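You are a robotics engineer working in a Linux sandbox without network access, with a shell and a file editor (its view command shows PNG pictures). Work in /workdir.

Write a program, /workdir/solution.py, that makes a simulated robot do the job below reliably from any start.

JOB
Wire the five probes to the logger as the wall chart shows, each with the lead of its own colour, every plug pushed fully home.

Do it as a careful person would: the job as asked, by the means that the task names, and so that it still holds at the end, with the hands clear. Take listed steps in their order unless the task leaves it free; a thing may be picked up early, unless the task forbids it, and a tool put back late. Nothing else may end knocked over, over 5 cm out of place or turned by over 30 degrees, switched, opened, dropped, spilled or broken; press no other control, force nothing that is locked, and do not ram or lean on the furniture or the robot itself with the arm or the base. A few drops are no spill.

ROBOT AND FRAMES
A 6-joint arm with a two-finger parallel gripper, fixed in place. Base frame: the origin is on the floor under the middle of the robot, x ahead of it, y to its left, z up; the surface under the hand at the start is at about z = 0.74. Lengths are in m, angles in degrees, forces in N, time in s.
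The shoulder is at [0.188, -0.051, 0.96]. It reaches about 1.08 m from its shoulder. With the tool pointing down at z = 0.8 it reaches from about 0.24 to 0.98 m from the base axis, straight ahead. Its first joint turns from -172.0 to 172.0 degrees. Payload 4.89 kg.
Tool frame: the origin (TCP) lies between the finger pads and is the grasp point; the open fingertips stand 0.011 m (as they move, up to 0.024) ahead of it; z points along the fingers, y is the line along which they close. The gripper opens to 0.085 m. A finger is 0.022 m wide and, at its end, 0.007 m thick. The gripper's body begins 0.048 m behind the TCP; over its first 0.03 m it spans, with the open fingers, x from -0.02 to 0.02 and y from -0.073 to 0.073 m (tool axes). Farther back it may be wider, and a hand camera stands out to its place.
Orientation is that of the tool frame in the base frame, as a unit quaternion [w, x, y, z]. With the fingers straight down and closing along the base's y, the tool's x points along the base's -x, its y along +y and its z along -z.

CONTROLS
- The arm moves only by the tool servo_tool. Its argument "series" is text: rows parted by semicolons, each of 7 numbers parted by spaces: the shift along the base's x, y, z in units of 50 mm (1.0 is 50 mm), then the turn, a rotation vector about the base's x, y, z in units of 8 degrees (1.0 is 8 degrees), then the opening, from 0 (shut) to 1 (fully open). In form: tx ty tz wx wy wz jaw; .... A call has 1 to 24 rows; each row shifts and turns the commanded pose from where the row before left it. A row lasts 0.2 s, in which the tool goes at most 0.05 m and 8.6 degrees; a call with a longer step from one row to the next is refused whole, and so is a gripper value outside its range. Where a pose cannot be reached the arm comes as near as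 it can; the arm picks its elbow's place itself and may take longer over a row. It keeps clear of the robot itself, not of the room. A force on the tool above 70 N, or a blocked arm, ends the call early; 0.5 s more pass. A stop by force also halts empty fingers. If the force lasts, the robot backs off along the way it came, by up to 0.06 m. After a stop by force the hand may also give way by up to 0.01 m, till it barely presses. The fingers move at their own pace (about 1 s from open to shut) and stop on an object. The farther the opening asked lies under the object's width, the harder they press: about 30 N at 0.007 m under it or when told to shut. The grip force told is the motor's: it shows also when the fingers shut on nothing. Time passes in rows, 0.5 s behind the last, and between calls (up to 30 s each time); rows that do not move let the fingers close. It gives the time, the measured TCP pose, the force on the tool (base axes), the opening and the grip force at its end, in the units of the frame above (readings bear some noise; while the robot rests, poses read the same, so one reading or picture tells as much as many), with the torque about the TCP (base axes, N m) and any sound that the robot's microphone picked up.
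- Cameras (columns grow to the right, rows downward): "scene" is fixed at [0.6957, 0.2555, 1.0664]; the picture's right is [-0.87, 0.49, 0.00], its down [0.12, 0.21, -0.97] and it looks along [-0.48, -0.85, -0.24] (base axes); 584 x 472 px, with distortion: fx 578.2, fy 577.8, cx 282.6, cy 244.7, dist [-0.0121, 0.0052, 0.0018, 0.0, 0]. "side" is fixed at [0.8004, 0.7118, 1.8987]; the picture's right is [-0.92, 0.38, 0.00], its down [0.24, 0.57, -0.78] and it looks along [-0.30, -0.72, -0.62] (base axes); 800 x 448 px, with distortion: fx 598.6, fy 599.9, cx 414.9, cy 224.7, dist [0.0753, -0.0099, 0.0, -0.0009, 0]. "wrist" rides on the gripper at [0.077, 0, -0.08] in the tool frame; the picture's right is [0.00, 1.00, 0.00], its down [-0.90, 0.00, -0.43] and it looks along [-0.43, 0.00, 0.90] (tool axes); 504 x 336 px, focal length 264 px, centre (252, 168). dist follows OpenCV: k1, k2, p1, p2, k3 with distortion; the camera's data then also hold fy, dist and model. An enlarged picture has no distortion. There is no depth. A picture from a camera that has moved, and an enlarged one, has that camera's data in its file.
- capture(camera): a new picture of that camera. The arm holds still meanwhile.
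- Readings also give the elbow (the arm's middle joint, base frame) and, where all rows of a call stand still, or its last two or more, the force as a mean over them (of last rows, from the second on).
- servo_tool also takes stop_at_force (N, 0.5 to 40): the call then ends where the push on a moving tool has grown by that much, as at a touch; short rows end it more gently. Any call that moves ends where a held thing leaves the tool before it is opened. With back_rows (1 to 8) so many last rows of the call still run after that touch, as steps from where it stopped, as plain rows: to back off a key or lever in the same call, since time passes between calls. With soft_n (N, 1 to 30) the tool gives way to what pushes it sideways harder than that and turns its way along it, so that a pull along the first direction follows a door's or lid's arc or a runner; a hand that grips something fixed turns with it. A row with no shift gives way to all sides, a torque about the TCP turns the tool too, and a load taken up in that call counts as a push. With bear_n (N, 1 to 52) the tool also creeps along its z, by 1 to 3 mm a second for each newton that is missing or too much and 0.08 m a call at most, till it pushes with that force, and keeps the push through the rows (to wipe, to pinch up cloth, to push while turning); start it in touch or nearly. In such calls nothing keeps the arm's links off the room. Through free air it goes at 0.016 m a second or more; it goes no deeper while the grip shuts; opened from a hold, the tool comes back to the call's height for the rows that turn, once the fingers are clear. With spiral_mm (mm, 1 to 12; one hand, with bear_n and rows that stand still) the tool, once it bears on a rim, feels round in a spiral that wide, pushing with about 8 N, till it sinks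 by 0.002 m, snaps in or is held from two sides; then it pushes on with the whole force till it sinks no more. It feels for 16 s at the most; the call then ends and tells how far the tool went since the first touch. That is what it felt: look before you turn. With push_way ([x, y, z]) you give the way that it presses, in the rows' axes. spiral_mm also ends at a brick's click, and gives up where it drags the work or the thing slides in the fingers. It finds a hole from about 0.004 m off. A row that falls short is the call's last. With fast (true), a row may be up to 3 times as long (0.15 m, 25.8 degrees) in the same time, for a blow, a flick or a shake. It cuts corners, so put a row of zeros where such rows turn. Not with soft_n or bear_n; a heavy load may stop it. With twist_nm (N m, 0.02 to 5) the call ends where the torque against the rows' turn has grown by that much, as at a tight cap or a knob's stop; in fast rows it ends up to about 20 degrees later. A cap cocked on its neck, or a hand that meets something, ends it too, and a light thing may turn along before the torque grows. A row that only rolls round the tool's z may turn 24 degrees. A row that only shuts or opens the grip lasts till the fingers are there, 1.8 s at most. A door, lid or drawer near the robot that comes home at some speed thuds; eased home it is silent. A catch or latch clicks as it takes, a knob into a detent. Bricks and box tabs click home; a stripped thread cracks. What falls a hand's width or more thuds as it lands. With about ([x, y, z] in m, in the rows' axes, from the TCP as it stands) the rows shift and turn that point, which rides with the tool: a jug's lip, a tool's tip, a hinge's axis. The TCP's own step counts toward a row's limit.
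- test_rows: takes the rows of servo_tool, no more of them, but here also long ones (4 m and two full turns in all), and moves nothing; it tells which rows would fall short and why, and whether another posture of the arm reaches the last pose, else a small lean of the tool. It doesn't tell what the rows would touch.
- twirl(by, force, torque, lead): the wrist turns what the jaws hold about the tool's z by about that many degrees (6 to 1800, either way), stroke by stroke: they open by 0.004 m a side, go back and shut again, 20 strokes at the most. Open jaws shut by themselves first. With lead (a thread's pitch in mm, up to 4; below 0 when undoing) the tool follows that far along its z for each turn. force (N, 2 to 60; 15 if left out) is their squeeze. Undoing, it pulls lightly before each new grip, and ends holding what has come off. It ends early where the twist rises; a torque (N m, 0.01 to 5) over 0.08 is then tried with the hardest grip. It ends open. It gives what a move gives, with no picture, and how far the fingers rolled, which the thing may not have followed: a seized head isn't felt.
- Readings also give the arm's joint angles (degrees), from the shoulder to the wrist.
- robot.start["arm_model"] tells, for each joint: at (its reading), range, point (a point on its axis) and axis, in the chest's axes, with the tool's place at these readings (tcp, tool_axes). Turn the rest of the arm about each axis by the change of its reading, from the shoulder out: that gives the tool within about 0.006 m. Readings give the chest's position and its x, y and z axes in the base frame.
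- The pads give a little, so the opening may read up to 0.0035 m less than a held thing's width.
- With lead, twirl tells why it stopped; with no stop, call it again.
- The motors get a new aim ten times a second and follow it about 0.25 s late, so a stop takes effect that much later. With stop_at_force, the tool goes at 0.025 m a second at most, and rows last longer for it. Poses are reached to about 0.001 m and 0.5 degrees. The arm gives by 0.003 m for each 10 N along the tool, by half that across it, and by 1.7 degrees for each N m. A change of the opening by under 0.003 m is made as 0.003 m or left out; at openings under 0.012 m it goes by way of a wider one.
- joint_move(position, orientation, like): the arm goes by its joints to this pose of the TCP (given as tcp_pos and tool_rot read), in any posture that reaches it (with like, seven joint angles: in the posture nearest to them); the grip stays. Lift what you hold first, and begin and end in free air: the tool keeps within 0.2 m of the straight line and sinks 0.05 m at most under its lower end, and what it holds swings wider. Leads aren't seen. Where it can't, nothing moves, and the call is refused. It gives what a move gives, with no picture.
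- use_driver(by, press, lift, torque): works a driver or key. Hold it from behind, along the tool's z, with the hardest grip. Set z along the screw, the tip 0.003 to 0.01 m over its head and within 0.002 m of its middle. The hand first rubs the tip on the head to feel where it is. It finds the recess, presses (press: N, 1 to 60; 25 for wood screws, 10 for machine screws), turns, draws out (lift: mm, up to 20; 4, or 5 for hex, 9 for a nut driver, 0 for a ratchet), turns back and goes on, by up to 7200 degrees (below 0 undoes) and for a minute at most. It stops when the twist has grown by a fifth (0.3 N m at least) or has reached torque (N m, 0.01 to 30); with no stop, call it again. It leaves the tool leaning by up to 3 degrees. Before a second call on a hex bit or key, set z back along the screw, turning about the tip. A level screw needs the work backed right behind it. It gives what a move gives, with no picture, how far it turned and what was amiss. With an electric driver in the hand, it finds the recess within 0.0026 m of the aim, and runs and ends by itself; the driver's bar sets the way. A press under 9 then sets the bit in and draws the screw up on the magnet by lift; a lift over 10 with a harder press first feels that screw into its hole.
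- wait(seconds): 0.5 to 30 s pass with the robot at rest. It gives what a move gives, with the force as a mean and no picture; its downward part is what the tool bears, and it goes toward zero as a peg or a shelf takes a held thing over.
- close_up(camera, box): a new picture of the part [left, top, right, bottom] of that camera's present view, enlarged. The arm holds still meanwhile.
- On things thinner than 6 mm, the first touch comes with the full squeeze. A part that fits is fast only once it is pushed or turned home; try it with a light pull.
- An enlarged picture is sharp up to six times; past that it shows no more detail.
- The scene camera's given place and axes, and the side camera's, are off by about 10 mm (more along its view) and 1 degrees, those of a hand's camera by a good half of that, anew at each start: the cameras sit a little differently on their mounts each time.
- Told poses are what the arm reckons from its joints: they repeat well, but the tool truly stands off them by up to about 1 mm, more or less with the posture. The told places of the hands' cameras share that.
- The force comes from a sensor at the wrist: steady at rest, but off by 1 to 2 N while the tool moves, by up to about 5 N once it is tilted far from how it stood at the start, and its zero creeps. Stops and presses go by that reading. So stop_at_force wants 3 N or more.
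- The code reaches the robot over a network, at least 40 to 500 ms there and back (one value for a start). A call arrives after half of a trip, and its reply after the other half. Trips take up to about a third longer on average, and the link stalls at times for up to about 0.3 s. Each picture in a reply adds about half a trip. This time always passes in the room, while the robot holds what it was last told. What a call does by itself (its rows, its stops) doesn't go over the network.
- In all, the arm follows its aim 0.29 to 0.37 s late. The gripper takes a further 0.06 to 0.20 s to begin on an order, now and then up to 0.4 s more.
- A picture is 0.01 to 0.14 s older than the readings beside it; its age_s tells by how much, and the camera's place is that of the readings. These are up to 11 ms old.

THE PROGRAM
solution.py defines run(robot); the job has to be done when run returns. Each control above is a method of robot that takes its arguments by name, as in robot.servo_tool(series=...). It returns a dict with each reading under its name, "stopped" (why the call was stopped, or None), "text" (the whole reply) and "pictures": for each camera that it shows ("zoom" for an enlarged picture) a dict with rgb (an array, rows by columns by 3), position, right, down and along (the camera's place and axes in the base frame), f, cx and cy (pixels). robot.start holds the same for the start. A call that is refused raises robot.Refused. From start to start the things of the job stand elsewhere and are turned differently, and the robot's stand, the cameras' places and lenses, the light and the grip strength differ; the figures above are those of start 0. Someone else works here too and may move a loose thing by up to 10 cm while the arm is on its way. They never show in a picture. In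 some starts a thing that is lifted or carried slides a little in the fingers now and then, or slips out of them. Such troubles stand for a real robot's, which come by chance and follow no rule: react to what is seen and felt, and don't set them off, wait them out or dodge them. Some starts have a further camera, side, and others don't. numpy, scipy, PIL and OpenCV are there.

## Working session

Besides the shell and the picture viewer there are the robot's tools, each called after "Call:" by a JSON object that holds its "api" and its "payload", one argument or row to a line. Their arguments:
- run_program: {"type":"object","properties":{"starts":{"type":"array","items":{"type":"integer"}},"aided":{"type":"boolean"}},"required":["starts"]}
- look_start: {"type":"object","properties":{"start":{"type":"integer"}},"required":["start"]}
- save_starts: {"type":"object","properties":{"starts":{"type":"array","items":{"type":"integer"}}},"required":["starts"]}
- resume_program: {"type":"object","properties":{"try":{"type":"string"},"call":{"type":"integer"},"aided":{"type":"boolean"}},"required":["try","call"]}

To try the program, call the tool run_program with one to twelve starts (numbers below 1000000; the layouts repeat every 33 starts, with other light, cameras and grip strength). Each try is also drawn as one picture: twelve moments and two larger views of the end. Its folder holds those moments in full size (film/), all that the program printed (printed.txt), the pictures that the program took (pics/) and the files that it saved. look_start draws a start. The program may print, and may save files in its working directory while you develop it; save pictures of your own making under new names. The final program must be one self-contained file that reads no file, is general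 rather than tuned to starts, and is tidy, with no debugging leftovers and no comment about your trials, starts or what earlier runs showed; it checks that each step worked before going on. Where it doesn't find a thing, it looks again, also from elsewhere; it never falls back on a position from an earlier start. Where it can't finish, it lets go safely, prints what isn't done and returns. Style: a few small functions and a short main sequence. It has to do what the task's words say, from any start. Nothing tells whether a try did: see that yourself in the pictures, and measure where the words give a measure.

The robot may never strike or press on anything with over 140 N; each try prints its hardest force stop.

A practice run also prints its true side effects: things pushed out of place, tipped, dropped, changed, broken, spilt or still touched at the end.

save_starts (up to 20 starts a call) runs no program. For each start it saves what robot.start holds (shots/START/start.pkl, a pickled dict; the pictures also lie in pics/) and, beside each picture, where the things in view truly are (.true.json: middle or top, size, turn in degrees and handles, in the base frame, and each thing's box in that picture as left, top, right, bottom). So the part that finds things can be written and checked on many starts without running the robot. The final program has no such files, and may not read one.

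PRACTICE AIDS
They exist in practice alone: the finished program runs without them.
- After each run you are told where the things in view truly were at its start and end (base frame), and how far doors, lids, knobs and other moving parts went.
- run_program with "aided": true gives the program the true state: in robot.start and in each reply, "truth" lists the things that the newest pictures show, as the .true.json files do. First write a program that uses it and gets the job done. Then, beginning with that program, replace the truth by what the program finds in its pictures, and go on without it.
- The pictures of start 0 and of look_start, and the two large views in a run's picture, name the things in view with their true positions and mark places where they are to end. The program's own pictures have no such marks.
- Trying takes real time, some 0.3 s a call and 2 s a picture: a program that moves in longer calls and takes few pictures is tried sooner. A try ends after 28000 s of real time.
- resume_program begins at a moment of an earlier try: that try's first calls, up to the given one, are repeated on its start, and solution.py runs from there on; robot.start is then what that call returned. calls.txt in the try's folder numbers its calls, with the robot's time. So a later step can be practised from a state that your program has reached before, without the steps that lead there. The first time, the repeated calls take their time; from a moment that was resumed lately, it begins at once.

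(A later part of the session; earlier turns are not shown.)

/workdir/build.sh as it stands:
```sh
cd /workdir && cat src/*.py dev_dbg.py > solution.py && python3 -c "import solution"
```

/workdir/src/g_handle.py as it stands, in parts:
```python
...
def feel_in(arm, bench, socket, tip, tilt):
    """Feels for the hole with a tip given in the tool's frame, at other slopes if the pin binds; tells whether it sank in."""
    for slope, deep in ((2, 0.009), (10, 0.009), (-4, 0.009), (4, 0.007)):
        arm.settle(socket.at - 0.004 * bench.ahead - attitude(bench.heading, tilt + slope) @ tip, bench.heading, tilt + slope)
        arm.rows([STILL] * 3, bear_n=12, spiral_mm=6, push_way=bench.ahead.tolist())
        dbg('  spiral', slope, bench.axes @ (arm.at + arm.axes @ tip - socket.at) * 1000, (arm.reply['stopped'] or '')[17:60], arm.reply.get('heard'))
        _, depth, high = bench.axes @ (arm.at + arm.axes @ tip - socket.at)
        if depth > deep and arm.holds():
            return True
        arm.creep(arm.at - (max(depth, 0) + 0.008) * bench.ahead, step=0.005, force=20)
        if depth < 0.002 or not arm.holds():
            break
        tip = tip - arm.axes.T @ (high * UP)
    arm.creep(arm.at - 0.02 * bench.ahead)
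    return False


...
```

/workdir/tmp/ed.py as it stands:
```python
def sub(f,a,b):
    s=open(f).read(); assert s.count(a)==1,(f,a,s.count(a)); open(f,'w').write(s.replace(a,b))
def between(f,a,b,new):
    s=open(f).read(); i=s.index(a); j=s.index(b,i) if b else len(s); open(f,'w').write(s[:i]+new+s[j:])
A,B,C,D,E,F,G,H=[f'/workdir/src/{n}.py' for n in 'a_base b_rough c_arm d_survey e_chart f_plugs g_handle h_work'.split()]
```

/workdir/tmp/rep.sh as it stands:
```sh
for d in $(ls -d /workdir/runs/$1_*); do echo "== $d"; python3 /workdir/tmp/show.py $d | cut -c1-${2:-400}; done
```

```bash
cd /workdir; python3 - <<'EOF'
exec(open('tmp/ed.py').read())
sub(G,'for slope, deep in ((2, 0.009), (10, 0.009), (-4, 0.009), (4, 0.007)):','for slope in (2, 9, -4, 15):')
sub(G,'if depth > deep and','if depth > 0.008 and')
EOF
sh build.sh
```

```text
(no output)
```

Call:
{"api": "run_program", "payload": {
  "starts": [35,53,44,63]
}}

```text
start 35: the program ran to its end; ended at 903 s after 527 calls; force stops 0; side effects: none; picture: runs/037_start35/film.png
truly, at the start (base frame, m): red lead middle [0.251, -0.574, 0.743]; red plug middle [0.227, -0.74, 0.746], turned -113.0 degrees; red plug middle [0.2, -0.686, 0.746], turned -102.0 degrees; yellow lead middle [0.393, -0.623, 0.768]; yellow plug middle [0.461, -0.486, 0.746], turned -41.0 degrees; yellow plug middle [0.478, -0.544, 0.746], turned -72.0 degrees; blue lead middle [0.746, -0.417, 0.743]; blue plug middle [0.656, -0.329, 0.746], turned -175.0 degrees; blue plug middle [0.716, -0.33, 0.746], turned -176.0 degrees; green lead middle [0.111, -0.839, 0.743]; green plug middle [0.018, -0.699, 0.746], turned 120.0 degrees; green plug middle [0.069, -0.731, 0.746], turned 79.0 degrees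; white lead middle [0.378, -0.51, 0.743]; white plug middle [0.43, -0.351, 0.746], turned 82.0 degrees; white plug middle [0.448, -0.409, 0.746], turned 48.0 degrees
truly, at the end (base frame, m): red lead middle [0.407, -0.504, 0.756]; red plug middle [0.349, -0.687, 0.774], turned -13.0 degrees; red plug middle [0.587, -0.45, 0.801], turned 37.0 degrees; yellow lead middle [0.392, -0.637, 0.772]; yellow plug middle [0.453, -0.504, 0.746], turned -24.0 degrees; yellow plug middle [0.476, -0.551, 0.746], turned 1.0 degrees; blue lead middle [0.383, -0.498, 0.757]; blue plug middle [0.522, -0.515, 0.801], turned -135.0 degrees; blue plug middle [0.382, -0.655, 0.774], turned 35.0 degrees; green lead middle [0.294, -0.593, 0.76]; green plug middle [0.489, -0.547, 0.801], turned 40.0 degrees; green plug middle [0.252, -0.785, 0.774], turned 16.0 degrees; white lead middle [0.337, -0.557, 0.754]; white plug middle [0.457, -0.58, 0.801], turned 59.0 degrees; white plug middle [0.317, -0.72, 0.774], turned 9.0 degrees
Not done: the yellow probe, port 4

start 53: the program ran to its end; ended at 65 s after 6 calls; force stops 0; side effects: none; picture: runs/037_start53/film.png
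truly, at the start (base frame, m): red lead middle [0.164, -0.64, 0.746]; red plug middle [0.046, -0.751, 0.746], turned 96.0 degrees; red plug middle [0.052, -0.691, 0.746], turned -145.0 degrees; yellow lead middle [0.133, -0.666, 0.743]; yellow plug middle [0.151, -0.5, 0.746], turned 56.0 degrees; yellow plug middle [0.18, -0.553, 0.746], turned 82.0 degrees; blue lead middle [0.347, -0.464, 0.743]; blue plug middle [0.311, -0.303, 0.746], turned -96.0 degrees; blue plug middle [0.357, -0.34, 0.746], turned 94.0 degrees; green lead middle [0.06, -0.859, 0.743]; green plug middle [-0.085, -0.786, 0.746], turned 166.0 degrees; green plug middle [-0.028, -0.768, 0.746], turned 136.0 degrees; white lead middle [0.301, -0.488, 0.744]; white plug middle [0.415, -0.366, 0.747], turned -142.0 degrees; white plug middle [0.406, -0.428, 0.747], turned -138.0 degrees
truly, at the end (base frame, m): red lead middle [0.164, -0.64, 0.746]; red plug middle [0.046, -0.751, 0.746], turned 96.0 degrees; red plug middle [0.052, -0.691, 0.746], turned -145.0 degrees; yellow lead middle [0.133, -0.666, 0.743]; yellow plug middle [0.151, -0.5, 0.746], turned 56.0 degrees; yellow plug middle [0.18, -0.553, 0.746], turned 82.0 degrees; blue lead middle [0.347, -0.464, 0.743]; blue plug middle [0.311, -0.303, 0.746], turned -96.0 degrees; blue plug middle [0.357, -0.34, 0.746], turned 94.0 degrees; green lead middle [0.06, -0.859, 0.743]; green plug middle [-0.085, -0.786, 0.746], turned 166.0 degrees; green plug middle [-0.028, -0.768, 0.746], turned 136.0 degrees; white lead middle [0.301, -0.488, 0.744]; white plug middle [0.415, -0.366, 0.747], turned -142.0 degrees; white plug middle [0.406, -0.428, 0.747], turned -138.0 degrees
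Stopped: the arm could not be unfolded
Not done: the wiring and its check

start 44: the program ran to its end; ended at 810 s after 389 calls; force stops 0; side effects: none; picture: runs/037_start44/film.png
truly, at the start (base frame, m): red lead middle [0.239, -0.707, 0.744]; red plug middle [0.161, -0.855, 0.746], turned -58.0 degrees; red plug middle [0.155, -0.795, 0.746], turned 30.0 degrees; yellow lead middle [0.308, -0.634, 0.744]; yellow plug middle [0.457, -0.564, 0.746], turned 107.0 degrees; yellow plug middle [0.422, -0.594, 0.746], turned 153.0 degrees; blue lead middle [0.68, -0.436, 0.743]; blue plug middle [0.61, -0.306, 0.746], turned 146.0 degrees; blue plug middle [0.67, -0.317, 0.746], turned -114.0 degrees; green lead middle [0.137, -0.884, 0.743]; green plug middle [0.008, -0.796, 0.746], turned 173.0 degrees; green plug middle [0.066, -0.778, 0.746], turned 135.0 degrees; white lead middle [0.371, -0.501, 0.743]; white plug middle [0.429, -0.345, 0.746], turned 78.0 degrees; white plug middle [0.445, -0.403, 0.746], turned 61.0 degrees
truly, at the end (base frame, m): red lead middle [0.415, -0.565, 0.77]; red plug middle [0.314, -0.723, 0.774], turned 124.0 degrees; red plug middle [0.551, -0.486, 0.801], turned 55.0 degrees; yellow lead middle [0.38, -0.609, 0.771]; yellow plug middle [0.249, -0.787, 0.774], turned -137.0 degrees; yellow plug middle [0.519, -0.517, 0.801], turned -138.0 degrees; blue lead middle [0.352, -0.524, 0.755]; blue plug middle [0.486, -0.55, 0.801], turned 169.0 degrees; blue plug middle [0.346, -0.69, 0.774], turned -59.0 degrees; green lead middle [0.266, -0.622, 0.759]; green plug middle [0.454, -0.583, 0.801], turned -165.0 degrees; green plug middle [0.216, -0.82, 0.774], turned -22.0 degrees; white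 lead middle [0.328, -0.6, 0.757]; white plug middle [0.281, -0.755, 0.774], turned -63.0 degrees; white plug middle [0.421, -0.615, 0.801], turned 167.0 degrees
All ten plugs are home.

start 63: the program ran to its end; ended at 793 s after 394 calls; force stops 0; side effects: none; picture: runs/037_start63/film.png
truly, at the start (base frame, m): red lead middle [0.171, -0.546, 0.743]; red plug middle [0.043, -0.655, 0.746], turned 169.0 degrees; red plug middle [0.056, -0.587, 0.746], turned 35.0 degrees; yellow lead middle [0.178, -0.574, 0.744]; yellow plug middle [0.185, -0.413, 0.746], turned 120.0 degrees; yellow plug middle [0.195, -0.452, 0.747], turned -89.0 degrees; blue lead middle [0.56, -0.252, 0.743]; blue plug middle [0.419, -0.163, 0.746], turned 142.0 degrees; blue plug middle [0.479, -0.16, 0.746], turned 114.0 degrees; green lead middle [0.016, -0.798, 0.743]; green plug middle [-0.118, -0.699, 0.746], turned 154.0 degrees; green plug middle [-0.057, -0.7, 0.746], turned 119.0 degrees; white lead middle [0.331, -0.533, 0.743]; white plug middle [0.397, -0.391, 0.746], turned 97.0 degrees; white plug middle [0.424, -0.445, 0.746], turned 52.0 degrees
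truly, at the end (base frame, m): red lead middle [0.299, -0.469, 0.758]; red plug middle [0.243, -0.652, 0.774], turned 162.0 degrees; red plug middle [0.481, -0.414, 0.801], turned -154.0 degrees; yellow lead middle [0.258, -0.532, 0.768]; yellow plug middle [0.178, -0.717, 0.774], turned -124.0 degrees; yellow plug middle [0.448, -0.447, 0.801], turned -144.0 degrees; blue lead middle [0.281, -0.462, 0.758]; blue plug middle [0.416, -0.479, 0.801], turned 128.0 degrees; blue plug middle [0.276, -0.619, 0.774], turned 39.0 degrees; green lead middle [0.199, -0.549, 0.761]; green plug middle [0.383, -0.512, 0.801], turned -16.0 degrees; green plug middle [0.146, -0.75, 0.774], turned 91.0 degrees; white lead middle [0.202, -0.517, 0.754]; white plug middle [0.351, -0.544, 0.801], turned -24.0 degrees; white plug middle [0.211, -0.684, 0.774], turned -14.0 degrees
All ten plugs are home.
```

```bash
cd /workdir; sh tmp/rep.sh 037 480
```

```text
== /workdir/runs/037_start35
0 SCAN 32  | PICK None None | PICK None None | PICK y~(0.051 -0.064 -70 s0.80 c0.01) 20 | closer [y~(0.052 -0.064 -70 s0.78 c0.07)] | grip 46 0.0077 [-0.5 1.3 8.1] 0.8
1 SCAN 59  | PICK None None | PICK None None | PICK y~(0.145 -0.056 85 s0.78 c0.14) 0 | closer [y~(0.143 -0.054 90 s0.82 c0.18)] | !move 71 r3F [-0.000 -0.000 0.004] [1.1 0.4 2.2] | grip 73 0.0 [-0.2 0.6 1.2] 4.1
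2 SCAN 86  | PICK None None | PICK None None | PICK y~(0.050 -0.065 -75 s0.76 c0.02) 20 | closer [y~(0.051 -0.064 -70 s0.81 c0.03)] | grip 102 0.0077 [-1.2 1.3 7.8] 1.0
4 SCAN 206  | PICK w(0.320 -0.203 -115 s0.94) 0 | closer [w(0.318 -0.205 -115 s0.97)] | grip 221 0.0133 [0.2 -0.7 1.] -0.4 | spiral 2 [-1.2 12.2 -0.7] sank None | push True -10.7 [-2.2 -2.6 0.2] -1.5 | !move 249 r2F [0.000 -0.000 -0.010] [-0.6 -0.2 1.1]
11 SCAN 684  | PICK None None
12 SCAN 691  | PICK None None
13 SCAN 698  | PICK None None
14 SCAN 705  | PICK None None | PICK None None | PICK None None
15 SCAN 712  | PICK None None
16 SCAN 720  | PICK None None | PICK None None
17 SCAN 728  | PICK None None
18 SCAN 736  | PICK None None
19 SCAN 744  | PICK None None | PICK None None
20 SCAN 753  | PICK None None
21 SCAN 760  | PICK None None | PICK None None | PICK None None
22 SCAN 768  | PICK None None | PICK None None | PICK None None
23 SCAN 776  | PICK None None
24 SCAN 783  | PICK None None
25 SCAN 790  | PICK None None
26 SCAN 797  | PICK None None
27 SCAN 804  | PICK None None | PICK None None
28 SCAN 812  | PICK None None
29 SCAN 820  | PICK None None | PICK None None | PICK None None
30 SCAN 828  | PICK None None
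31 SCAN 836  | PICK None None | PICK None None
32 SCAN 844  | PICK None None
33 SCAN 852  | PICK None None
34 SCAN 860  | PICK None None | PICK None None
35 SCAN 868  | PICK None None
36 SCAN 875  | PICK None None
37 SCAN 882  | PICK None None | PICK None None
38 SCAN 890  | PICK None None
39 SCAN 897  | PICK None None | PICK None None | PICK None None
OK 3:w 5:r 6:r 7:b 8:b 9:g 10:g
outs 8 -0.8 -0.6 0.95 []
Not done: the yellow probe, port 4
== /workdir/runs/037_start44
0 !move 2 None 
1 SCAN 37  | PICK None None | PICK None None | PICK y~(0.085 -0.051 60 s0.53 c0.56) 30 | closer [y~(0.091 -0.051 65 s0.57 c0.56)] | !move 50 r3F [-0.000 -0.000 0.007] [-0.4 -0.4 1.3]
2 SCAN 63  | PICK None None | PICK None None | PICK y~(0.127 -0.043 70 s1.00 c0.02) 10 | closer [y~(0.130 -0.042 75 s1.00 c0.02)] | !move 77 r1F [-0.000 -0.000 0.001] [0.1 -0.2 1.] | grip 79 0.0025 [0.1 -0.7 0.] 1.6 | set down [0.212 -0.197 0.025] [-0.052 0.017 0.]
5 SCAN 251  | PICK r(0.256 -0.156 -139 s0.87 c0.09) 0 | closer [r(0.257 -0.157 -141 s0.95 c0.06)] | grip 269 0.0127 [-0.4 0.5 0.2] -0.6 | hoist [0.22 -0.2 0.] | !move 280 r18F [0.009 -0.009 -0.090] [2.7 -0.5 -2.8] | spiral 2 [0.5 10.2 -0.7] sank None | push True -16.1 [1.0 -5.0 2.3] -1.9
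OK 3:y 4:y 6:r 7:w 8:w 9:b 10:b 11:g 12:g
outs 10 -0.4 0.8 0.95 []
All ten plugs are home.
== /workdir/runs/037_start53
== /workdir/runs/037_start63
2 SCAN 172  | PICK y(0.134 -0.203 121 s0.77 c0.44) 0 | closer [y(0.132 -0.204 124 s0.80 c0.47)] | PICK y(0.142 -0.180 137 s0.71 c0.50) 0 | closer [y(0.140 -0.182 136 s0.81 c0.63)] | PICK y~(0.182 -0.139 -50 s0.56 c0.15) 0 | closer [y~(0.181 -0.141 -45 s0.50 c0.20)] | !move 202 r3F [0.000 -0.000 0.004] [0.5 0.5 1.7] | grip 208 0.0035 [-0.4 -0.1 0.2] 4.8 | set down [0.126 -0.178 0.024] [-0.046 -0.062 0.]
9 SCAN 657  | PICK g(0.533 -0.231 -177 s0.90) 10 | closer [g(0.533 -0.233 -180 s0.92)] | grip 673 0.0133 [-0.3 0.4 0.4] 0.1 | hoist [0.3 -0.2 0.] | !move 684 None [-0.080 -0.040 -0.102] [-0.9 -0.3 -0.3] | spiral 2 [0.3 11.4 -0.0] sank None | push True -15.7 [-0.6 -6.0 2.9] -0.1
OK 0:w 1:w 3:y 4:y 5:r 6:r 7:b 8:b 10:g
outs 10 -0.4 0.2 0.95 []
All ten plugs are home.Traceback (most recent call last):
  File "/workdir/tmp/show.py", line 4, in <module>
    for l in open(d+'/dbg.txt'):
             ~~~~^^^^^^^^^^^^^^
FileNotFoundError: [Errno 2] No such file or directory: '/workdir/runs/037_start53/dbg.txt'
```

```bash
cd /workdir; ls; wc -l src/*.py; cat src/a_base.py src/c_arm.py
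```

```text
build.sh
dev_dbg.py
lib0.py
pics
runs
shots
solution.py
src
start0
tmp
  112 src/a_base.py
   30 src/b_rough.py
  129 src/c_arm.py
  134 src/d_survey.py
   47 src/e_chart.py
   96 src/f_plugs.py
  215 src/g_handle.py
  151 src/h_work.py
  914 total
"""Wire the five probes to the logger as the wall chart shows."""
import itertools
from collections import namedtuple

import cv2
import numpy as np
from scipy import ndimage
from scipy.optimize import least_squares
from scipy.spatial.transform import Rotation

UP = np.array([0.0, 0.0, 1.0])
TABLE = 0.74
PITCH = 0.046
PROBE_HOLE, PORT_HOLE = 0.061, 0.034
WALL, FRONT, LEFT, RIGHT = 0.14, -0.31, -0.33, 0.6
BODY, LENGTH, PIN, BOOT, CABLE = 0.013, 0.028, 0.014, 0.007, 0.004
GRIPS = {BODY: (0.012, 0.0192), BOOT: (0.004, 0.01), CABLE: (0.001, 0.007)}
TRAVEL, HOIST, HOME = 0.13, 0.58, 0.0015
CYCLES = 40
FINGERTIP, OPENING, WIDE = 0.0235, 0.024, 0.085
HAND = [(0, 0.011, 0.007), (0.018, 0.011, 0.01), (0.035, 0.011, 0.014), (0.043, 0.02, 0.028), (0.055, 0.02, 0.036),
        (0.07, 0.02, 0.043), (0.08, 0.02, 0.049), (0.09, 0.02, 0.054)]
STILL = (np.zeros(3), np.zeros(3))
WRIST_OFFSET = 0.127
CAMERA, CAMERA_TILT = np.array([0.077, 0, -0.08]), 25.5
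COLOURS = ("red", "yellow", "blue", "green", "white")
CHROMA = {"red": (1.25, -0.2), "yellow": (0.3, -1.45), "blue": (-0.6, 0.55), "green": (-0.7, -0.6)}
ON_WOOD = {"red": (0.45, 0.15), "yellow": (0.03, -0.43), "blue": (-0.45, 0.68), "green": (-0.55, -0.12), "white": (-0.14, 0.2)}
DIGITS = {1: (0, 2, 5, 0, 5, 10, 0, 10, 10, 10),
          2: (0, 2, 3, 0, 7, 0, 10, 2, 9, 4, 2, 7, 0, 10, 10, 10),
          3: (0, 2, 3, 0, 7, 0, 9, 2, 8, 4, 4, 5, 8, 5, 10, 8, 7, 10, 3, 10, 0, 8),
          4: (7, 10, 7, 0, 6, 0, 0, 7, 0, 8, 10, 8),
          5: (9, 0, 1, 0, 1, 5, 6, 4, 10, 6, 9, 9, 5, 10, 0, 8)}


class Failure(Exception):
    """A step could not be done."""


def unit(v):
    return np.asarray(v, float) / np.linalg.norm(v)


def way(heading):
    return np.array([np.cos(np.radians(heading)), np.sin(np.radians(heading)), 0.0])


def heading_of(v):
    return np.degrees(np.arctan2(v[1], v[0]))


def level(point, height):
    return np.append(point[:2], TABLE + height)


def wrap(angle):
    return (angle + 180) % 360 - 180


class View:
    """A picture with its camera; mount corrects the camera's told place and axes."""

    def __init__(self, picture, mount=np.zeros(6)):
        self.picture, self.rgb, self.f = picture, picture["rgb"], picture["f"]
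        self.focal = np.array([self.f, picture.get("fy", self.f)])
        self.centre = np.array([picture["cx"], picture["cy"]])
        told = np.column_stack([picture[k] for k in ("right", "down", "along")])
        self.eye = np.asarray(picture["position"]) + told @ mount[:3]
        self.axes = told @ Rotation.from_rotvec(mount[3:]).as_matrix()

    def project(self, points):
        q = (points - self.eye) @ self.axes
        xy = q[..., :2] / np.maximum(q[..., 2:], 1e-4)
        k1, k2 = self.picture.get("dist", (0, 0))[:2]
        if k1 or k2:
            r2 = np.minimum((xy ** 2).sum(-1, keepdims=True), 1.5)
            xy = xy * (1 + k1 * r2 + k2 * r2 ** 2)
        return xy * self.focal + self.centre

    def meet(self, pixels, point, normal):
        """Where the rays through these pixels meet a plane."""
        xy = (pixels - self.centre) / self.focal
        rays = np.concatenate([xy, np.ones_like(xy[..., :1])], -1) @ self.axes.T
        return self.eye + rays * ((point - self.eye) @ normal / (rays @ normal))[..., None]

    def sample(self, points, image=None, border=0):
        uv = np.clip(self.project(points) - 0.5, -9, 9999).astype(np.float32)
        image = self.rgb if image is None else image
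        return cv2.remap(image, uv[..., 0], uv[..., 1], cv2.INTER_LINEAR, borderValue=border)


def grid(origin, across, down, us, vs):
    return origin + np.asarray(us)[None, :, None] * across + np.asarray(vs)[:, None, None] * down


def chroma(rgb, blur=0.7):
    logs = np.log(cv2.GaussianBlur(rgb.astype(np.float32), (0, 0), blur) + 8)
    return np.dstack([logs[..., 0] - logs[..., 1], logs[..., 2] - logs[..., 1]])


def ramp(values, zero, one):
    return np.clip((values - zero) / (one - zero), 0, 1).astype(np.float32)


def toward(ab, tint):
    """How far each chroma lies along tint, less a charge for lying beside it."""
    along, off = np.moveaxis(ab @ np.array([[tint[0], -tint[1]], [tint[1], tint[0]]]), -1, 0) / np.dot(tint, tint)
    return along - 1.2 * np.abs(off)


def colour_share(ab, colour, ground=(0.22, -0.3)):
    return ramp(toward(ab - ground, np.subtract(CHROMA[colour], ground)), 0.2, 0.5)


def attitude(heading, tilt=0.0):
    """Tool axes with the camera looking along heading; tilt swings the fingers forward from straight down."""
    return Rotation.from_euler("ZY", [heading, 180 - tilt], degrees=True).as_matrix()


class Arm:
    """Straight moves of a tool that is described by its place, heading and tilt."""

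    def __init__(self, robot):
        self.robot, self.opening, self.mount = robot, WIDE, np.zeros(6)
        self.model, self.chest = robot.start["arm_model"], np.array(robot.start["chest position"])
        self.hub = self.chest + self.model["point"][0]
        self.note(robot.start)

    def note(self, reply):
        w, x, y, z = reply["tool_rot"]
        self.reply, self.at, self.axes = reply, np.array(reply["tcp_pos"]), Rotation.from_quat([x, y, z, w]).as_matrix()
        self.force, self.width, self.joints = np.array(reply["wrist_force"]), reply["grip_width"], reply["joint angles"]
        self.heading = heading_of(self.axes[:, 1]) - 90
        self.tilt = np.degrees(np.arctan2(self.axes[:, 2] @ way(self.heading), -self.axes[2, 2]))
        return reply

    def series(self, steps):
        return "; ".join(" ".join(f"{v:.4f}" for v in (*np.divide(shift, 0.05), *np.degrees(turn) / 8, self.opening / WIDE))
                         for shift, turn in steps)

    def rows(self, steps, **options):
        """Runs (shift, turn) steps; returns why they were stopped, if they were."""
        for i in range(0, len(steps), 24):
            if self.note(self.robot.servo_tool(series=self.series(steps[i:i + 24]), **options))["stopped"]:
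                break
        return self.reply["stopped"]

    def base_angle(self, at):
        """The first joint's angle with the tool pointing down at that place."""
        v = at - self.hub
        return heading_of(v) - np.degrees(np.arcsin(min(1, WRIST_OFFSET / np.hypot(*v[:2]))))

    def unwound(self, at, heading, limit=180):
        """A heading as the last joint counts it at that place, kept within the joint's limit."""
        return self.base_angle(at) - np.clip(wrap(self.base_angle(at) - heading), -limit, limit)

    def steps(self, to, heading, tilt, step=0.04, spin=7.5):
        """The steps to a pose, turning the way round that the last joint allows."""
        turn = 0 if heading is None else wrap(heading - self.heading)
        roll = self.joints[-1] + wrap(self.base_angle(to) - self.base_angle(self.at)) - turn
        turn += roll - np.clip(roll, -174, 174) if heading is None else 360 * round(roll / 360)
        lean = Rotation.from_matrix(self.axes @ attitude(self.heading, self.tilt).T).as_rotvec()
        swing = np.hypot(turn, tilt - self.tilt) + np.degrees(np.linalg.norm(lean))
        count = int(np.ceil(max(np.linalg.norm(to - self.at) / step, swing / spin, 1)))
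        poses = [Rotation.from_rotvec(lean * (1 - part)).as_matrix() @ attitude(self.heading + turn * part, self.tilt + (tilt - self.tilt) * part)
                 for part in np.linspace(0, 1, count + 1)]
        return [((to - self.at) / count, Rotation.from_matrix(b @ a.T).as_rotvec()) for a, b in zip(poses, poses[1:])]

    def move(self, to, heading=None, tilt=None, step=0.04, **options):
        """Moves to a pose and tells whether it got there."""
        stopped = self.rows(self.steps(to, heading, self.tilt if tilt is None else tilt, step), **options)
        if stopped or np.linalg.norm(to - self.at) > 0.005:
            dbg('   !move', round(self.reply['time_s']), stopped and stopped[:70], self.at - to, self.force)
        return not stopped and np.linalg.norm(to - self.at) < 0.005

    def creep(self, to, heading=None, tilt=None, step=0.02, force=8):
        """A slow move that ends at a touch."""
        return self.move(to, heading, tilt, step, stop_at_force=force)

    def follow(self, route, force):
        """Creeps from pose to pose with a held thing; False once that snags or slips out."""
        for pose in route:
            self.creep(*pose, force=force)
            if self.at[2] > TABLE + 0.4: dev_twin(self, DEV['bench'], DEV['colour'])
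            if self.reply["stopped"] or not self.holds():
                return False
        return True

    def rise(self):
        if self.at[2] < TABLE + TRAVEL - 0.005:
            self.move(level(self.at, TRAVEL))

    def reaches(self, to, heading, tilt):
        return "would fall short" not in self.robot.test_rows(series=self.series(self.steps(to, heading, tilt, 0.15, 25)))["text"]

    def settle(self, to, heading, tilt):
        """Moves to a pose and takes out what the move leaves over."""
        for _ in range(3):
            if not self.creep(to, heading, tilt, 0.005) or np.linalg.norm(to - self.at) < 0.0004:
                break
        return np.linalg.norm(to - self.at) < 0.003

    def grip(self, opening):
        self.opening = opening
        self.rows([STILL])

    def holds(self):
        return self.opening == 0 and self.width > BODY - 0.002

    def look(self, box=None):
        if box is None:
            return View(self.robot.capture(camera="wrist")["pictures"]["wrist"], self.mount)
        return View(self.robot.close_up(camera="wrist", box=box)["pictures"]["zoom"], self.mount)

    def aim(self, target, heading, tilt, distance, below=0.0):
        """Puts the camera so that it sees target from that distance, `below` degrees under its picture's middle."""
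        sight = np.radians(tilt + CAMERA_TILT + below)
        eye = target - distance * (np.sin(sight) * way(heading) - np.cos(sight) * UP)
        return self.move(eye - attitude(heading, tilt) @ CAMERA, heading, tilt)

    def pose_of(self, joints):
        at, axes = np.array(self.model["tcp"]), Rotation.from_matrix(np.transpose(self.model["tool_axes"]))
        for angle, zero, point, axis in reversed(list(zip(joints, *(self.model[k] for k in ("at", "point", "axis"))))):
            turn = Rotation.from_rotvec(np.radians(angle - zero) * np.array(axis))
            at, axes = point + turn.apply(at - point), turn * axes
        return self.chest + at, axes

    def unfold(self):
        """Brings an arm that reaches backward over its shoulder to the front, round the outside of the mast."""
        if (self.at - self.hub) @ way(self.joints[0]) > 0:
            return
        self.opening = 0.0
        route = [(self.joints[0], -90, 75, -15, 0), (-5, -90, 75, -15, 0), (-5, -55, 60, 5, 0), (-5, -30, 65, 35, 0),
                 (-5, -15, 90, 75, 0), (-60, -15, 105, 90, 0)]
        for base, lift, elbow, pitch, roll in route:
            start, goal = np.array(self.joints), np.array([base, lift, 0, elbow, pitch, 90, roll])
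            poses = [self.pose_of(joints) for joints in np.linspace(start, goal, int(np.abs(goal - start).max() / 2.5) + 2)]
            stopped = self.rows([(b - a, (turn_b * turn_a.inv()).as_rotvec()) for (a, turn_a), (b, turn_b) in zip(poses, poses[1:])], stop_at_force=20)
            if stopped or np.abs(goal - self.joints).max() > 15:
                raise Failure("the arm could not be unfolded")
        self.opening = WIDE
```

```bash
cd /workdir; cat src/f_plugs.py src/g_handle.py
```

```text
Piece = namedtuple("Piece", "colour width at heading score crossed", defaults=(1, 0))


def bare_wood(flat, res):
    """The table as it would look with nothing on it."""
    coarse = cv2.medianBlur(cv2.resize(flat, None, fx=res / 0.003, fy=res / 0.003, interpolation=cv2.INTER_AREA), 21)
    ab = chroma(coarse)
    warmth = ab[..., 0] - ab[..., 1]
    usual = np.median(ab[warmth >= np.percentile(warmth, 30)], 0)
    other = (np.linalg.norm(ab - usual, axis=2) > 0.17) | (coarse.max(2) < 0.35 * np.median(coarse.max(2)))
    nearest = ndimage.distance_transform_edt(ndimage.binary_dilation(other, iterations=2), return_distances=False, return_indices=True)
    return cv2.resize(coarse[tuple(nearest)], flat.shape[1::-1])


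class Plan:
    """A picture laid flat on the table, as maps of the leads' colours, of black and of all that is not wood."""

    def __init__(self, view, bench, rights, aheads, res):
        self.view, self.bench, self.res, self.corner = view, bench, res, np.array([rights[0], aheads[0]])
        self.ground = grid(bench.place(0, 0, BODY / 2), bench.right, bench.ahead, np.arange(*rights, res), np.arange(*aheads, res))
        flat = view.sample(self.ground)
        seen = view.sample(self.ground, np.ones(view.rgb.shape[:2], np.float32)) > 0.99
        flat[~seen] = np.median(flat[seen], 0) if seen.any() else 0
        wood = bare_wood(flat, res)
        ab, light = chroma(flat) - chroma(wood), np.log((flat + 8.0) / (wood + 8.0))
        self.black = ramp((flat.max(2) + 8.0) / (wood.max(2) + 8.0), 0.65, 0.4)
        self.colours = {c: ramp(toward(ab, tint), 0.35, 0.75) for c, tint in ON_WOOD.items()}
        self.colours["blue"] *= 1 - self.black
        self.colours["white"] = ramp(np.linalg.norm(ab - ON_WOOD["white"], axis=2), 0.22, 0.12) * ramp(light[..., 2], 0.15, 0.45)
        strength = np.linalg.norm(ab, axis=2) + 1e-6
        self.clutter = np.maximum(ramp(strength, 0.13, 0.23), self.colours["white"])
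        self.cables = {c: self.clutter * ramp(ab @ unit(tint) / strength, 0.8, 0.9) for c, tint in ON_WOOD.items()}
        self.cables["blue"] *= ramp(light[..., 0], -0.3, -0.5)
        self.cables["white"] = self.colours["white"]

    def mean(self, image, poses, *boxes):
        """Means of image over boxes (back, front, left, right) in the frames of poses (right, ahead, angle)."""
        spots = np.concatenate([np.mgrid[a:b:round((b - a) / 0.0015) * 1j + 1j, c:d:round((d - c) / 0.0015) * 1j + 1j].reshape(2, -1)
                                for a, b, c, d in boxes], 1)
        at = (poses[:, :1] + 1j * poses[:, 1:2] + np.exp(1j * poses[:, 2:]) * (spots[0] + 1j * spots[1]) - complex(*self.corner)) / self.res
        return cv2.remap(image, at.real.astype(np.float32), at.imag.astype(np.float32), cv2.INTER_LINEAR).mean(1)

    def likeness(self, colour, poses):
        """How much there is of a coloured body with bare flanks and a black boot behind it."""
        share = self.colours[colour]
        body = self.mean(share, poses, (-0.0135, 0.0135, -0.006, 0.006))
        flanks = self.mean(share, poses, (-0.014, 0.014, 0.0075, 0.0105), (-0.014, 0.014, -0.0105, -0.0075),
                           (0.015, 0.021, -0.006, 0.006), (-0.021, -0.015, -0.006, 0.006))
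        boot = self.mean(self.black, poses, (-0.022, -0.016, -0.002, 0.002))
        bare = 1 - self.mean(self.black, poses, (-0.024, -0.017, 0.007, 0.01), (-0.024, -0.017, -0.01, -0.007))
        return (body - 0.8 * flanks) * (0.4 + 0.6 * boot * (0.5 + 0.5 * bare))

    def fit(self, colour, spot):
        """The plug that best explains the maps around spot."""
        offsets = np.mgrid[-0.009:0.009:7j, -0.009:0.009:7j, 0:2 * np.pi:37j].reshape(3, -1).T
        pose = np.append(spot, 0)
        for scale in (1, 0.4, 0.15, 0.06):
            scores = self.likeness(colour, pose + offsets)
            pose = (pose + offsets)[np.argsort(-scores)[:3 if scale < 1 else 1]].mean(0)
            offsets = np.mgrid[-0.003:0.003:7j, -0.003:0.003:7j, -0.2:0.2:9j].reshape(3, -1).T * scale
        return self.piece(colour, BODY, pose, scores.max())

    def piece(self, colour, width, pose, score):
        crossed = max(self.mean(self.clutter, pose[None], (-0.022, 0.028, side - 0.004, side + 0.004))[0] for side in (-0.014, 0.014))
        return Piece(colour, width, self.bench.place(*pose[:2], width / 2), wrap(np.degrees(pose[2]) + self.bench.heading - 90), score, crossed)

    def spots(self, image, size):
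        """Where a map stands out from its surroundings at that size."""
        fine, wide = (cv2.GaussianBlur(image, (0, 0), k * size / self.res) for k in (0.3, 0.92))
        peaks = np.argwhere((fine - wide == ndimage.maximum_filter(fine - wide, round(1.15 * size / self.res))) & (fine - wide > 0.27))
        return [self.corner + peak[::-1] * self.res for peak in peaks if not self.bench.hides(self.ground[tuple(peak)], self.view.eye)]

    def plugs(self, colour):
        fits = (self.fit(colour, spot) for spot in self.spots(self.colours[colour], BODY))
        return distinct([p for p in fits if p.score > 0.36 and not self.bench.hides(p.at - 0.02 * way(p.heading), self.view.eye)])

    def stretches(self, colour):
        """Straight pieces of a lead's cable with bare table on both sides."""
        found = []
        for spot in self.spots(self.cables[colour], 0.006):
            poses = np.array([(*spot, angle) for angle in np.radians(np.arange(0, 180, 5))])
            scores = (self.mean(self.cables[colour], poses, (-0.018, 0.018, -0.0008, 0.0008))
                      - 3 * self.mean(self.clutter, poses, (-0.014, 0.014, 0.006, 0.014), (-0.014, 0.014, -0.014, -0.006)))
            found += [self.piece(colour, CABLE, poses[scores.argmax()] + (0, 0, turn), scores.max()) for turn in (0, np.pi)]
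        return [piece for piece in found if piece.score > 0.45]


def distinct(plugs):
    """The best of each group of finds that are the same plug, best first."""
    kept = []
    for plug in sorted(plugs, key=lambda p: -p.score):
        if all(np.linalg.norm(plug.at - other.at) > 0.014 for other in kept):
            kept.append(plug)
    return kept


Grasp = namedtuple("Grasp", "piece at heading tilt opening")


def grasp_of(arm, piece, tilt=0):
    """A grasp of a plug's body, or of a cable, by its sides."""
    heading = arm.unwound(piece.at, piece.heading, 172)
    tips = piece.at + (tilt / 7000 - 0.004) * way(heading) + (0.008 * np.sin(np.radians(tilt)) - 0.002) * UP
    return Grasp(piece, tips - FINGERTIP * attitude(heading, tilt)[:, 2], heading, tilt, piece.width + 0.011)


def has_room(bench, grasp, least):
    """Whether the hand and its camera can come down to a grasp."""
    hand = [(x * wide, y * (span + grasp.opening / 2), FINGERTIP - up)
            for up, wide, span in HAND for x in (-1, 0, 1) for y in np.linspace(-1, 1, 9)]
    hand += list(CAMERA + list(itertools.product((-0.018, 0.018), repeat=3)))
    hand = grasp.at + hand @ attitude(grasp.heading, grasp.tilt).T
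    return all(bench.gap(hand + up * UP) > least for up in (0, 0.02, 0.04, 0.06))


def reachable(arm, grasp):
    return all(arm.reaches(at, grasp.heading, grasp.tilt) for at in (grasp.at, level(grasp.at, TRAVEL)))


def first_grasp(arm, bench, pieces, least):
    grasps = (grasp_of(arm, piece, tilt) for piece in pieces for tilt in (0, 10, 20, 30))
    return next((grasp for grasp in grasps if has_room(bench, grasp, least) and reachable(arm, grasp)), None)


def nearest(pieces, point):
    return sorted(pieces, key=lambda piece: np.linalg.norm((piece.at - point)[:2]))


def look_closer(arm, bench, pieces):
    """Goes above the first piece that can be grasped and gives the grasp as it is seen from there, or None."""
    grasp = first_grasp(arm, bench, pieces, 0.007)
    dbg('PICK', grasp and show(bench, grasp.piece), grasp and grasp.tilt)
    if not grasp:
        return None
    arm.opening, piece = OPENING, grasp.piece
    arm.move(level(grasp.at, TRAVEL), grasp.heading, grasp.tilt)
    right, ahead, _ = bench.local(piece.at)
    plan = Plan(arm.look(), bench, (right - 0.09, right + 0.09), (ahead - 0.09, ahead + 0.09), 0.0005)
    seen, within = (plan.plugs(piece.colour), 0.025) if piece.width == BODY else (plan.stretches(piece.colour), 0.05)
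    same = [p for p in nearest(seen, piece.at) if np.linalg.norm(p.at - piece.at) < within and abs(wrap(p.heading - piece.heading)) < 40]
    dbg('  closer', [show(bench, p) for p in same[:1]])
    return first_grasp(arm, bench, same, 0.003)


def take(arm, grasp):
    """Comes down, grips and tells whether the fingers hold something of the right width."""
    arm.opening = grasp.opening
    arm.move(level(grasp.at, max(arm.at[2] - TABLE, TRAVEL)), grasp.heading, grasp.tilt)
    if arm.creep(grasp.at + 0.012 * UP):
        arm.settle(grasp.at, grasp.heading, grasp.tilt)
    if np.linalg.norm(arm.at - grasp.at) < 0.006:
        arm.grip(0)
        dbg('  grip', round(arm.reply['time_s']), arm.width, arm.force, round((arm.at - grasp.at)[2] * 1000, 1))
        least, most = GRIPS[grasp.piece.width]
        if least < arm.width < most:
            return True
    let_go(arm, grasp.opening)
    return False


def let_go(arm, opening=OPENING):
    arm.grip(opening)
    arm.creep(arm.at + 0.02 * UP, force=15)
    arm.rise()


def bare_spots(bench, plans, goal, colour):
    """Places on the table for a plug, those that are bare and near goal first."""
    spots = []
    for plan in plans:
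        poses = np.mgrid[plan.corner[0] + 0.07:plan.corner[0] + 0.38:0.02, -0.24:-0.11:0.02, 0:1].reshape(3, -1).T
        others = plan.clutter * (1 - cv2.dilate(plan.cables[colour], np.ones((5, 5))))
        litter = plan.mean(others, poses, (-0.05, 0.05, -0.05, 0.05), (-0.03, 0.03, -0.03, 0.03))
        spots += [(bench.place(*pose), share) for pose, share in zip(poses, litter) if -0.22 < pose[0] < 0.4]
    return [at for at, share in sorted(spots, key=lambda spot: np.linalg.norm((spot[0] - goal)[:2]) + 2.5 * spot[1])]


def set_down(arm, bench, plans, grasp, tail=np.zeros(3)):
    """Lifts what is held till the plug that lies at tail from it is free, and lays that plug on a bare place."""
    low, high = (grasp.at - grasp.piece.at)[2] + grasp.piece.width / 2 + 0.001, 0.06 + 1.2 * np.linalg.norm(tail)
    ends = [grasp._replace(at=level(spot - tail, low), heading=arm.heading) for spot in bare_spots(bench, plans, arm.at + tail, grasp.piece.colour)]
    ends = [end for end in ends if has_room(bench, end, 0.015) and bench.margin(end.at) > 0.04]
    end = next((end.at for end in ends[:30:2] if reachable(arm, end)), level(grasp.at, low))
    dbg('  set down', bench.local(end), bench.axes @ tail)
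    for to in (level(0.85 * arm.at + 0.15 * end, max(high, arm.at[2] - TABLE)), level(end + tail / 2, high), end + 0.03 * UP):
        arm.creep(to, tilt=grasp.tilt, force=5)
    arm.creep(level(arm.at, low), step=0.005, force=5)
    let_go(arm, grasp.opening)


def hoist(arm, bench, plans, socket):
    """Lifts the held plug till its whole lead hangs free of the others, and lays the far plug on a bare place."""
    goal = bench.place(min(bench.local(socket.at)[0] + 0.32, 0.3), -0.2, 0)
    spot = next(spot for spot in bare_spots(bench, plans, goal, socket.colour) if np.linalg.norm(spot - socket.at) < 0.41)
    top, left = level(spot - 0.05 * bench.right, HOIST), bench.heading + 90
    dbg('  hoist', bench.local(spot))
    right, ahead, _ = bench.local(arm.at)
    route = [(bench.place(right, np.clip(-0.1, ahead - 0.02, ahead + 0.02), 0.15), None, None),
             (bench.place(np.clip(right, -0.12, 0.38), -0.16, 0.33), left, -45),
             (bench.place(np.clip(right, -0.05, 0.28), -0.16, HOIST), left, -45), (top, left, -45), (top - 0.12 * UP, left, -45)]
    if arm.follow(route, force=5):
        right = bench.local(top)[0]
        arm.move(bench.place(right - 0.22, -0.15, 0.36), left, -20, step=0.03)
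        dev_twin(arm, bench, socket.colour)
        arm.move(bench.place(max(right - 0.36, -0.2), -0.13, 0.15), left, 0, step=0.03)
        dev_twin(arm, bench, socket.colour)
        arm.move(level(socket.at - 0.08 * bench.ahead, TRAVEL), bench.heading, step=0.03)
        dev_twin(arm, bench, socket.colour)


def carry(arm, bench, grasp, before):
    """Brings the held plug round the devices to a place before its socket; False if it snags or slips out."""
    above = level(before - 0.035 * bench.ahead, 0.11)
    route = [(above, bench.heading, grasp.tilt), (before, bench.heading, grasp.tilt)]
    if arm.at[2] < TABLE + 0.1:
        right, ahead = bench.local(0.85 * arm.at + 0.15 * above)[0], bench.local(arm.at)[1]
        route = [(arm.at + 0.03 * UP, None, None), (bench.place(right, min(ahead, -0.09), 0.11), None, None)] + route
    return arm.follow(route, force=6) and np.linalg.norm(arm.at - before) < 0.005


def push_home(arm, bench):
    """Pushes the held plug on, lets go and tells whether it snapped in."""
    arm.creep(arm.at + 0.026 * bench.ahead, step=0.0015, force=40)
    snapped = "snap" in arm.reply.get("heard", "")
    dbg('  push', snapped, round(bench.local(arm.at)[1] * 1000, 1), bench.axes @ arm.force, round(arm.tilt, 1))
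    for _ in range(6):
        if arm.force @ bench.ahead < -6:
            arm.move(arm.at - 0.003 * bench.ahead)
    let_go(arm)
    return snapped


def reseat(arm, bench, socket, out):
    """Grips a plug in its socket by the boot and pushes on its shoulders; False if there is none."""
    boot = Piece(socket.colour, BOOT, socket.at - (LENGTH + max(out, 0) + 0.009) * bench.ahead, bench.heading)
    if not take(arm, grasp_of(arm, boot)):
        return False
    push_home(arm, bench)
    return True


def unplug(arm, bench, socket, out=0.0):
    """Draws a plug out of its socket and straight back; gives the grasp, or None."""
    grasp = grasp_of(arm, Piece(socket.colour, BODY, socket.at - (LENGTH / 2 + out) * bench.ahead, bench.heading))
    if not take(arm, grasp):
        return None
    drawn = arm.creep(arm.at - 0.035 * bench.ahead, step=0.003, force=40) and arm.holds()
    dbg('  unplug', drawn, arm.force, arm.reply.get('heard'))
    if not drawn:
        let_go(arm)
        return None
    socket.filled = False
    arm.creep(arm.at - 0.12 * bench.ahead, force=4)
    return grasp


def feel_in(arm, bench, socket, tip, tilt):
    """Feels for the hole with a tip given in the tool's frame, at other slopes if the pin binds; tells whether it sank in."""
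    for slope in (2, 9, -4, 15):
        arm.settle(socket.at - 0.004 * bench.ahead - attitude(bench.heading, tilt + slope) @ tip, bench.heading, tilt + slope)
        arm.rows([STILL] * 3, bear_n=12, spiral_mm=6, push_way=bench.ahead.tolist())
        dbg('  spiral', slope, bench.axes @ (arm.at + arm.axes @ tip - socket.at) * 1000, (arm.reply['stopped'] or '')[17:60], arm.reply.get('heard'))
        _, depth, high = bench.axes @ (arm.at + arm.axes @ tip - socket.at)
        if depth > 0.008 and arm.holds():
            return True
        arm.creep(arm.at - (max(depth, 0) + 0.008) * bench.ahead, step=0.005, force=20)
        if depth < 0.002 or not arm.holds():
            break
        tip = tip - arm.axes.T @ (high * UP)
    arm.creep(arm.at - 0.02 * bench.ahead)
    return False


def insert(arm, bench, grasp, socket):
    """Carries the held plug to its socket and pushes it in; False if it never got into the hole."""
    pin = grasp.piece.at + (LENGTH / 2 + PIN) * way(grasp.heading) + max(arm.width - BODY, 0) / 2 * UP
    tip = attitude(grasp.heading, grasp.tilt).T @ (pin - grasp.at)
    before = socket.at - 0.008 * bench.ahead - attitude(bench.heading, grasp.tilt) @ tip
    if not (carry(arm, bench, grasp, before) and feel_in(arm, bench, socket, tip, grasp.tilt)):
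        return False
    socket.filled = push_home(arm, bench) or reseat(arm, bench, socket, 0.003)
    return True


def stands_out(view, bench, socket, res=0.0002):
    """How far a socket's plug stands out from home, by where its black boot begins; None if none is seen."""
    outs = np.arange(-0.009, 0.02, res)
    strip = view.sample(grid(socket.at + 0.004 * UP - LENGTH * bench.ahead, bench.right, -bench.ahead, (-0.001, 0, 0.001), outs))
    light = np.log(strip.max(2).mean(1) + 8)
    drop = np.convolve(light, np.repeat((-0.04, 0.04), 25), "valid")
    dbg('  out', socket.name, round(outs[25 + drop.argmax()] * 1000, 1), round(drop.max(), 2))
    out = outs[25 + drop.argmax()]
    return out if drop.max() > 0.4 and out > -HOME else None


def inspect(arm, bench):
    """The filled sockets whose plugs are not seen fully home, with how far they stand out."""
    doubtful = {}
    for row in (bench.probes, bench.ports):
        arm.rise()
        arm.opening = WIDE
        arm.aim(row[2] - LENGTH * bench.ahead, bench.heading, -15, 0.24)
        view = arm.look([126, 84, 378, 252])
        for socket in bench.sockets:
            if socket.filled and np.linalg.norm(socket.at - row[2]) < 2.5 * PITCH:
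                out = stands_out(view, bench, socket)
                if out > HOME if out is not None else not socket.mended:
                    doubtful[socket] = out or 0.0
    return doubtful
```

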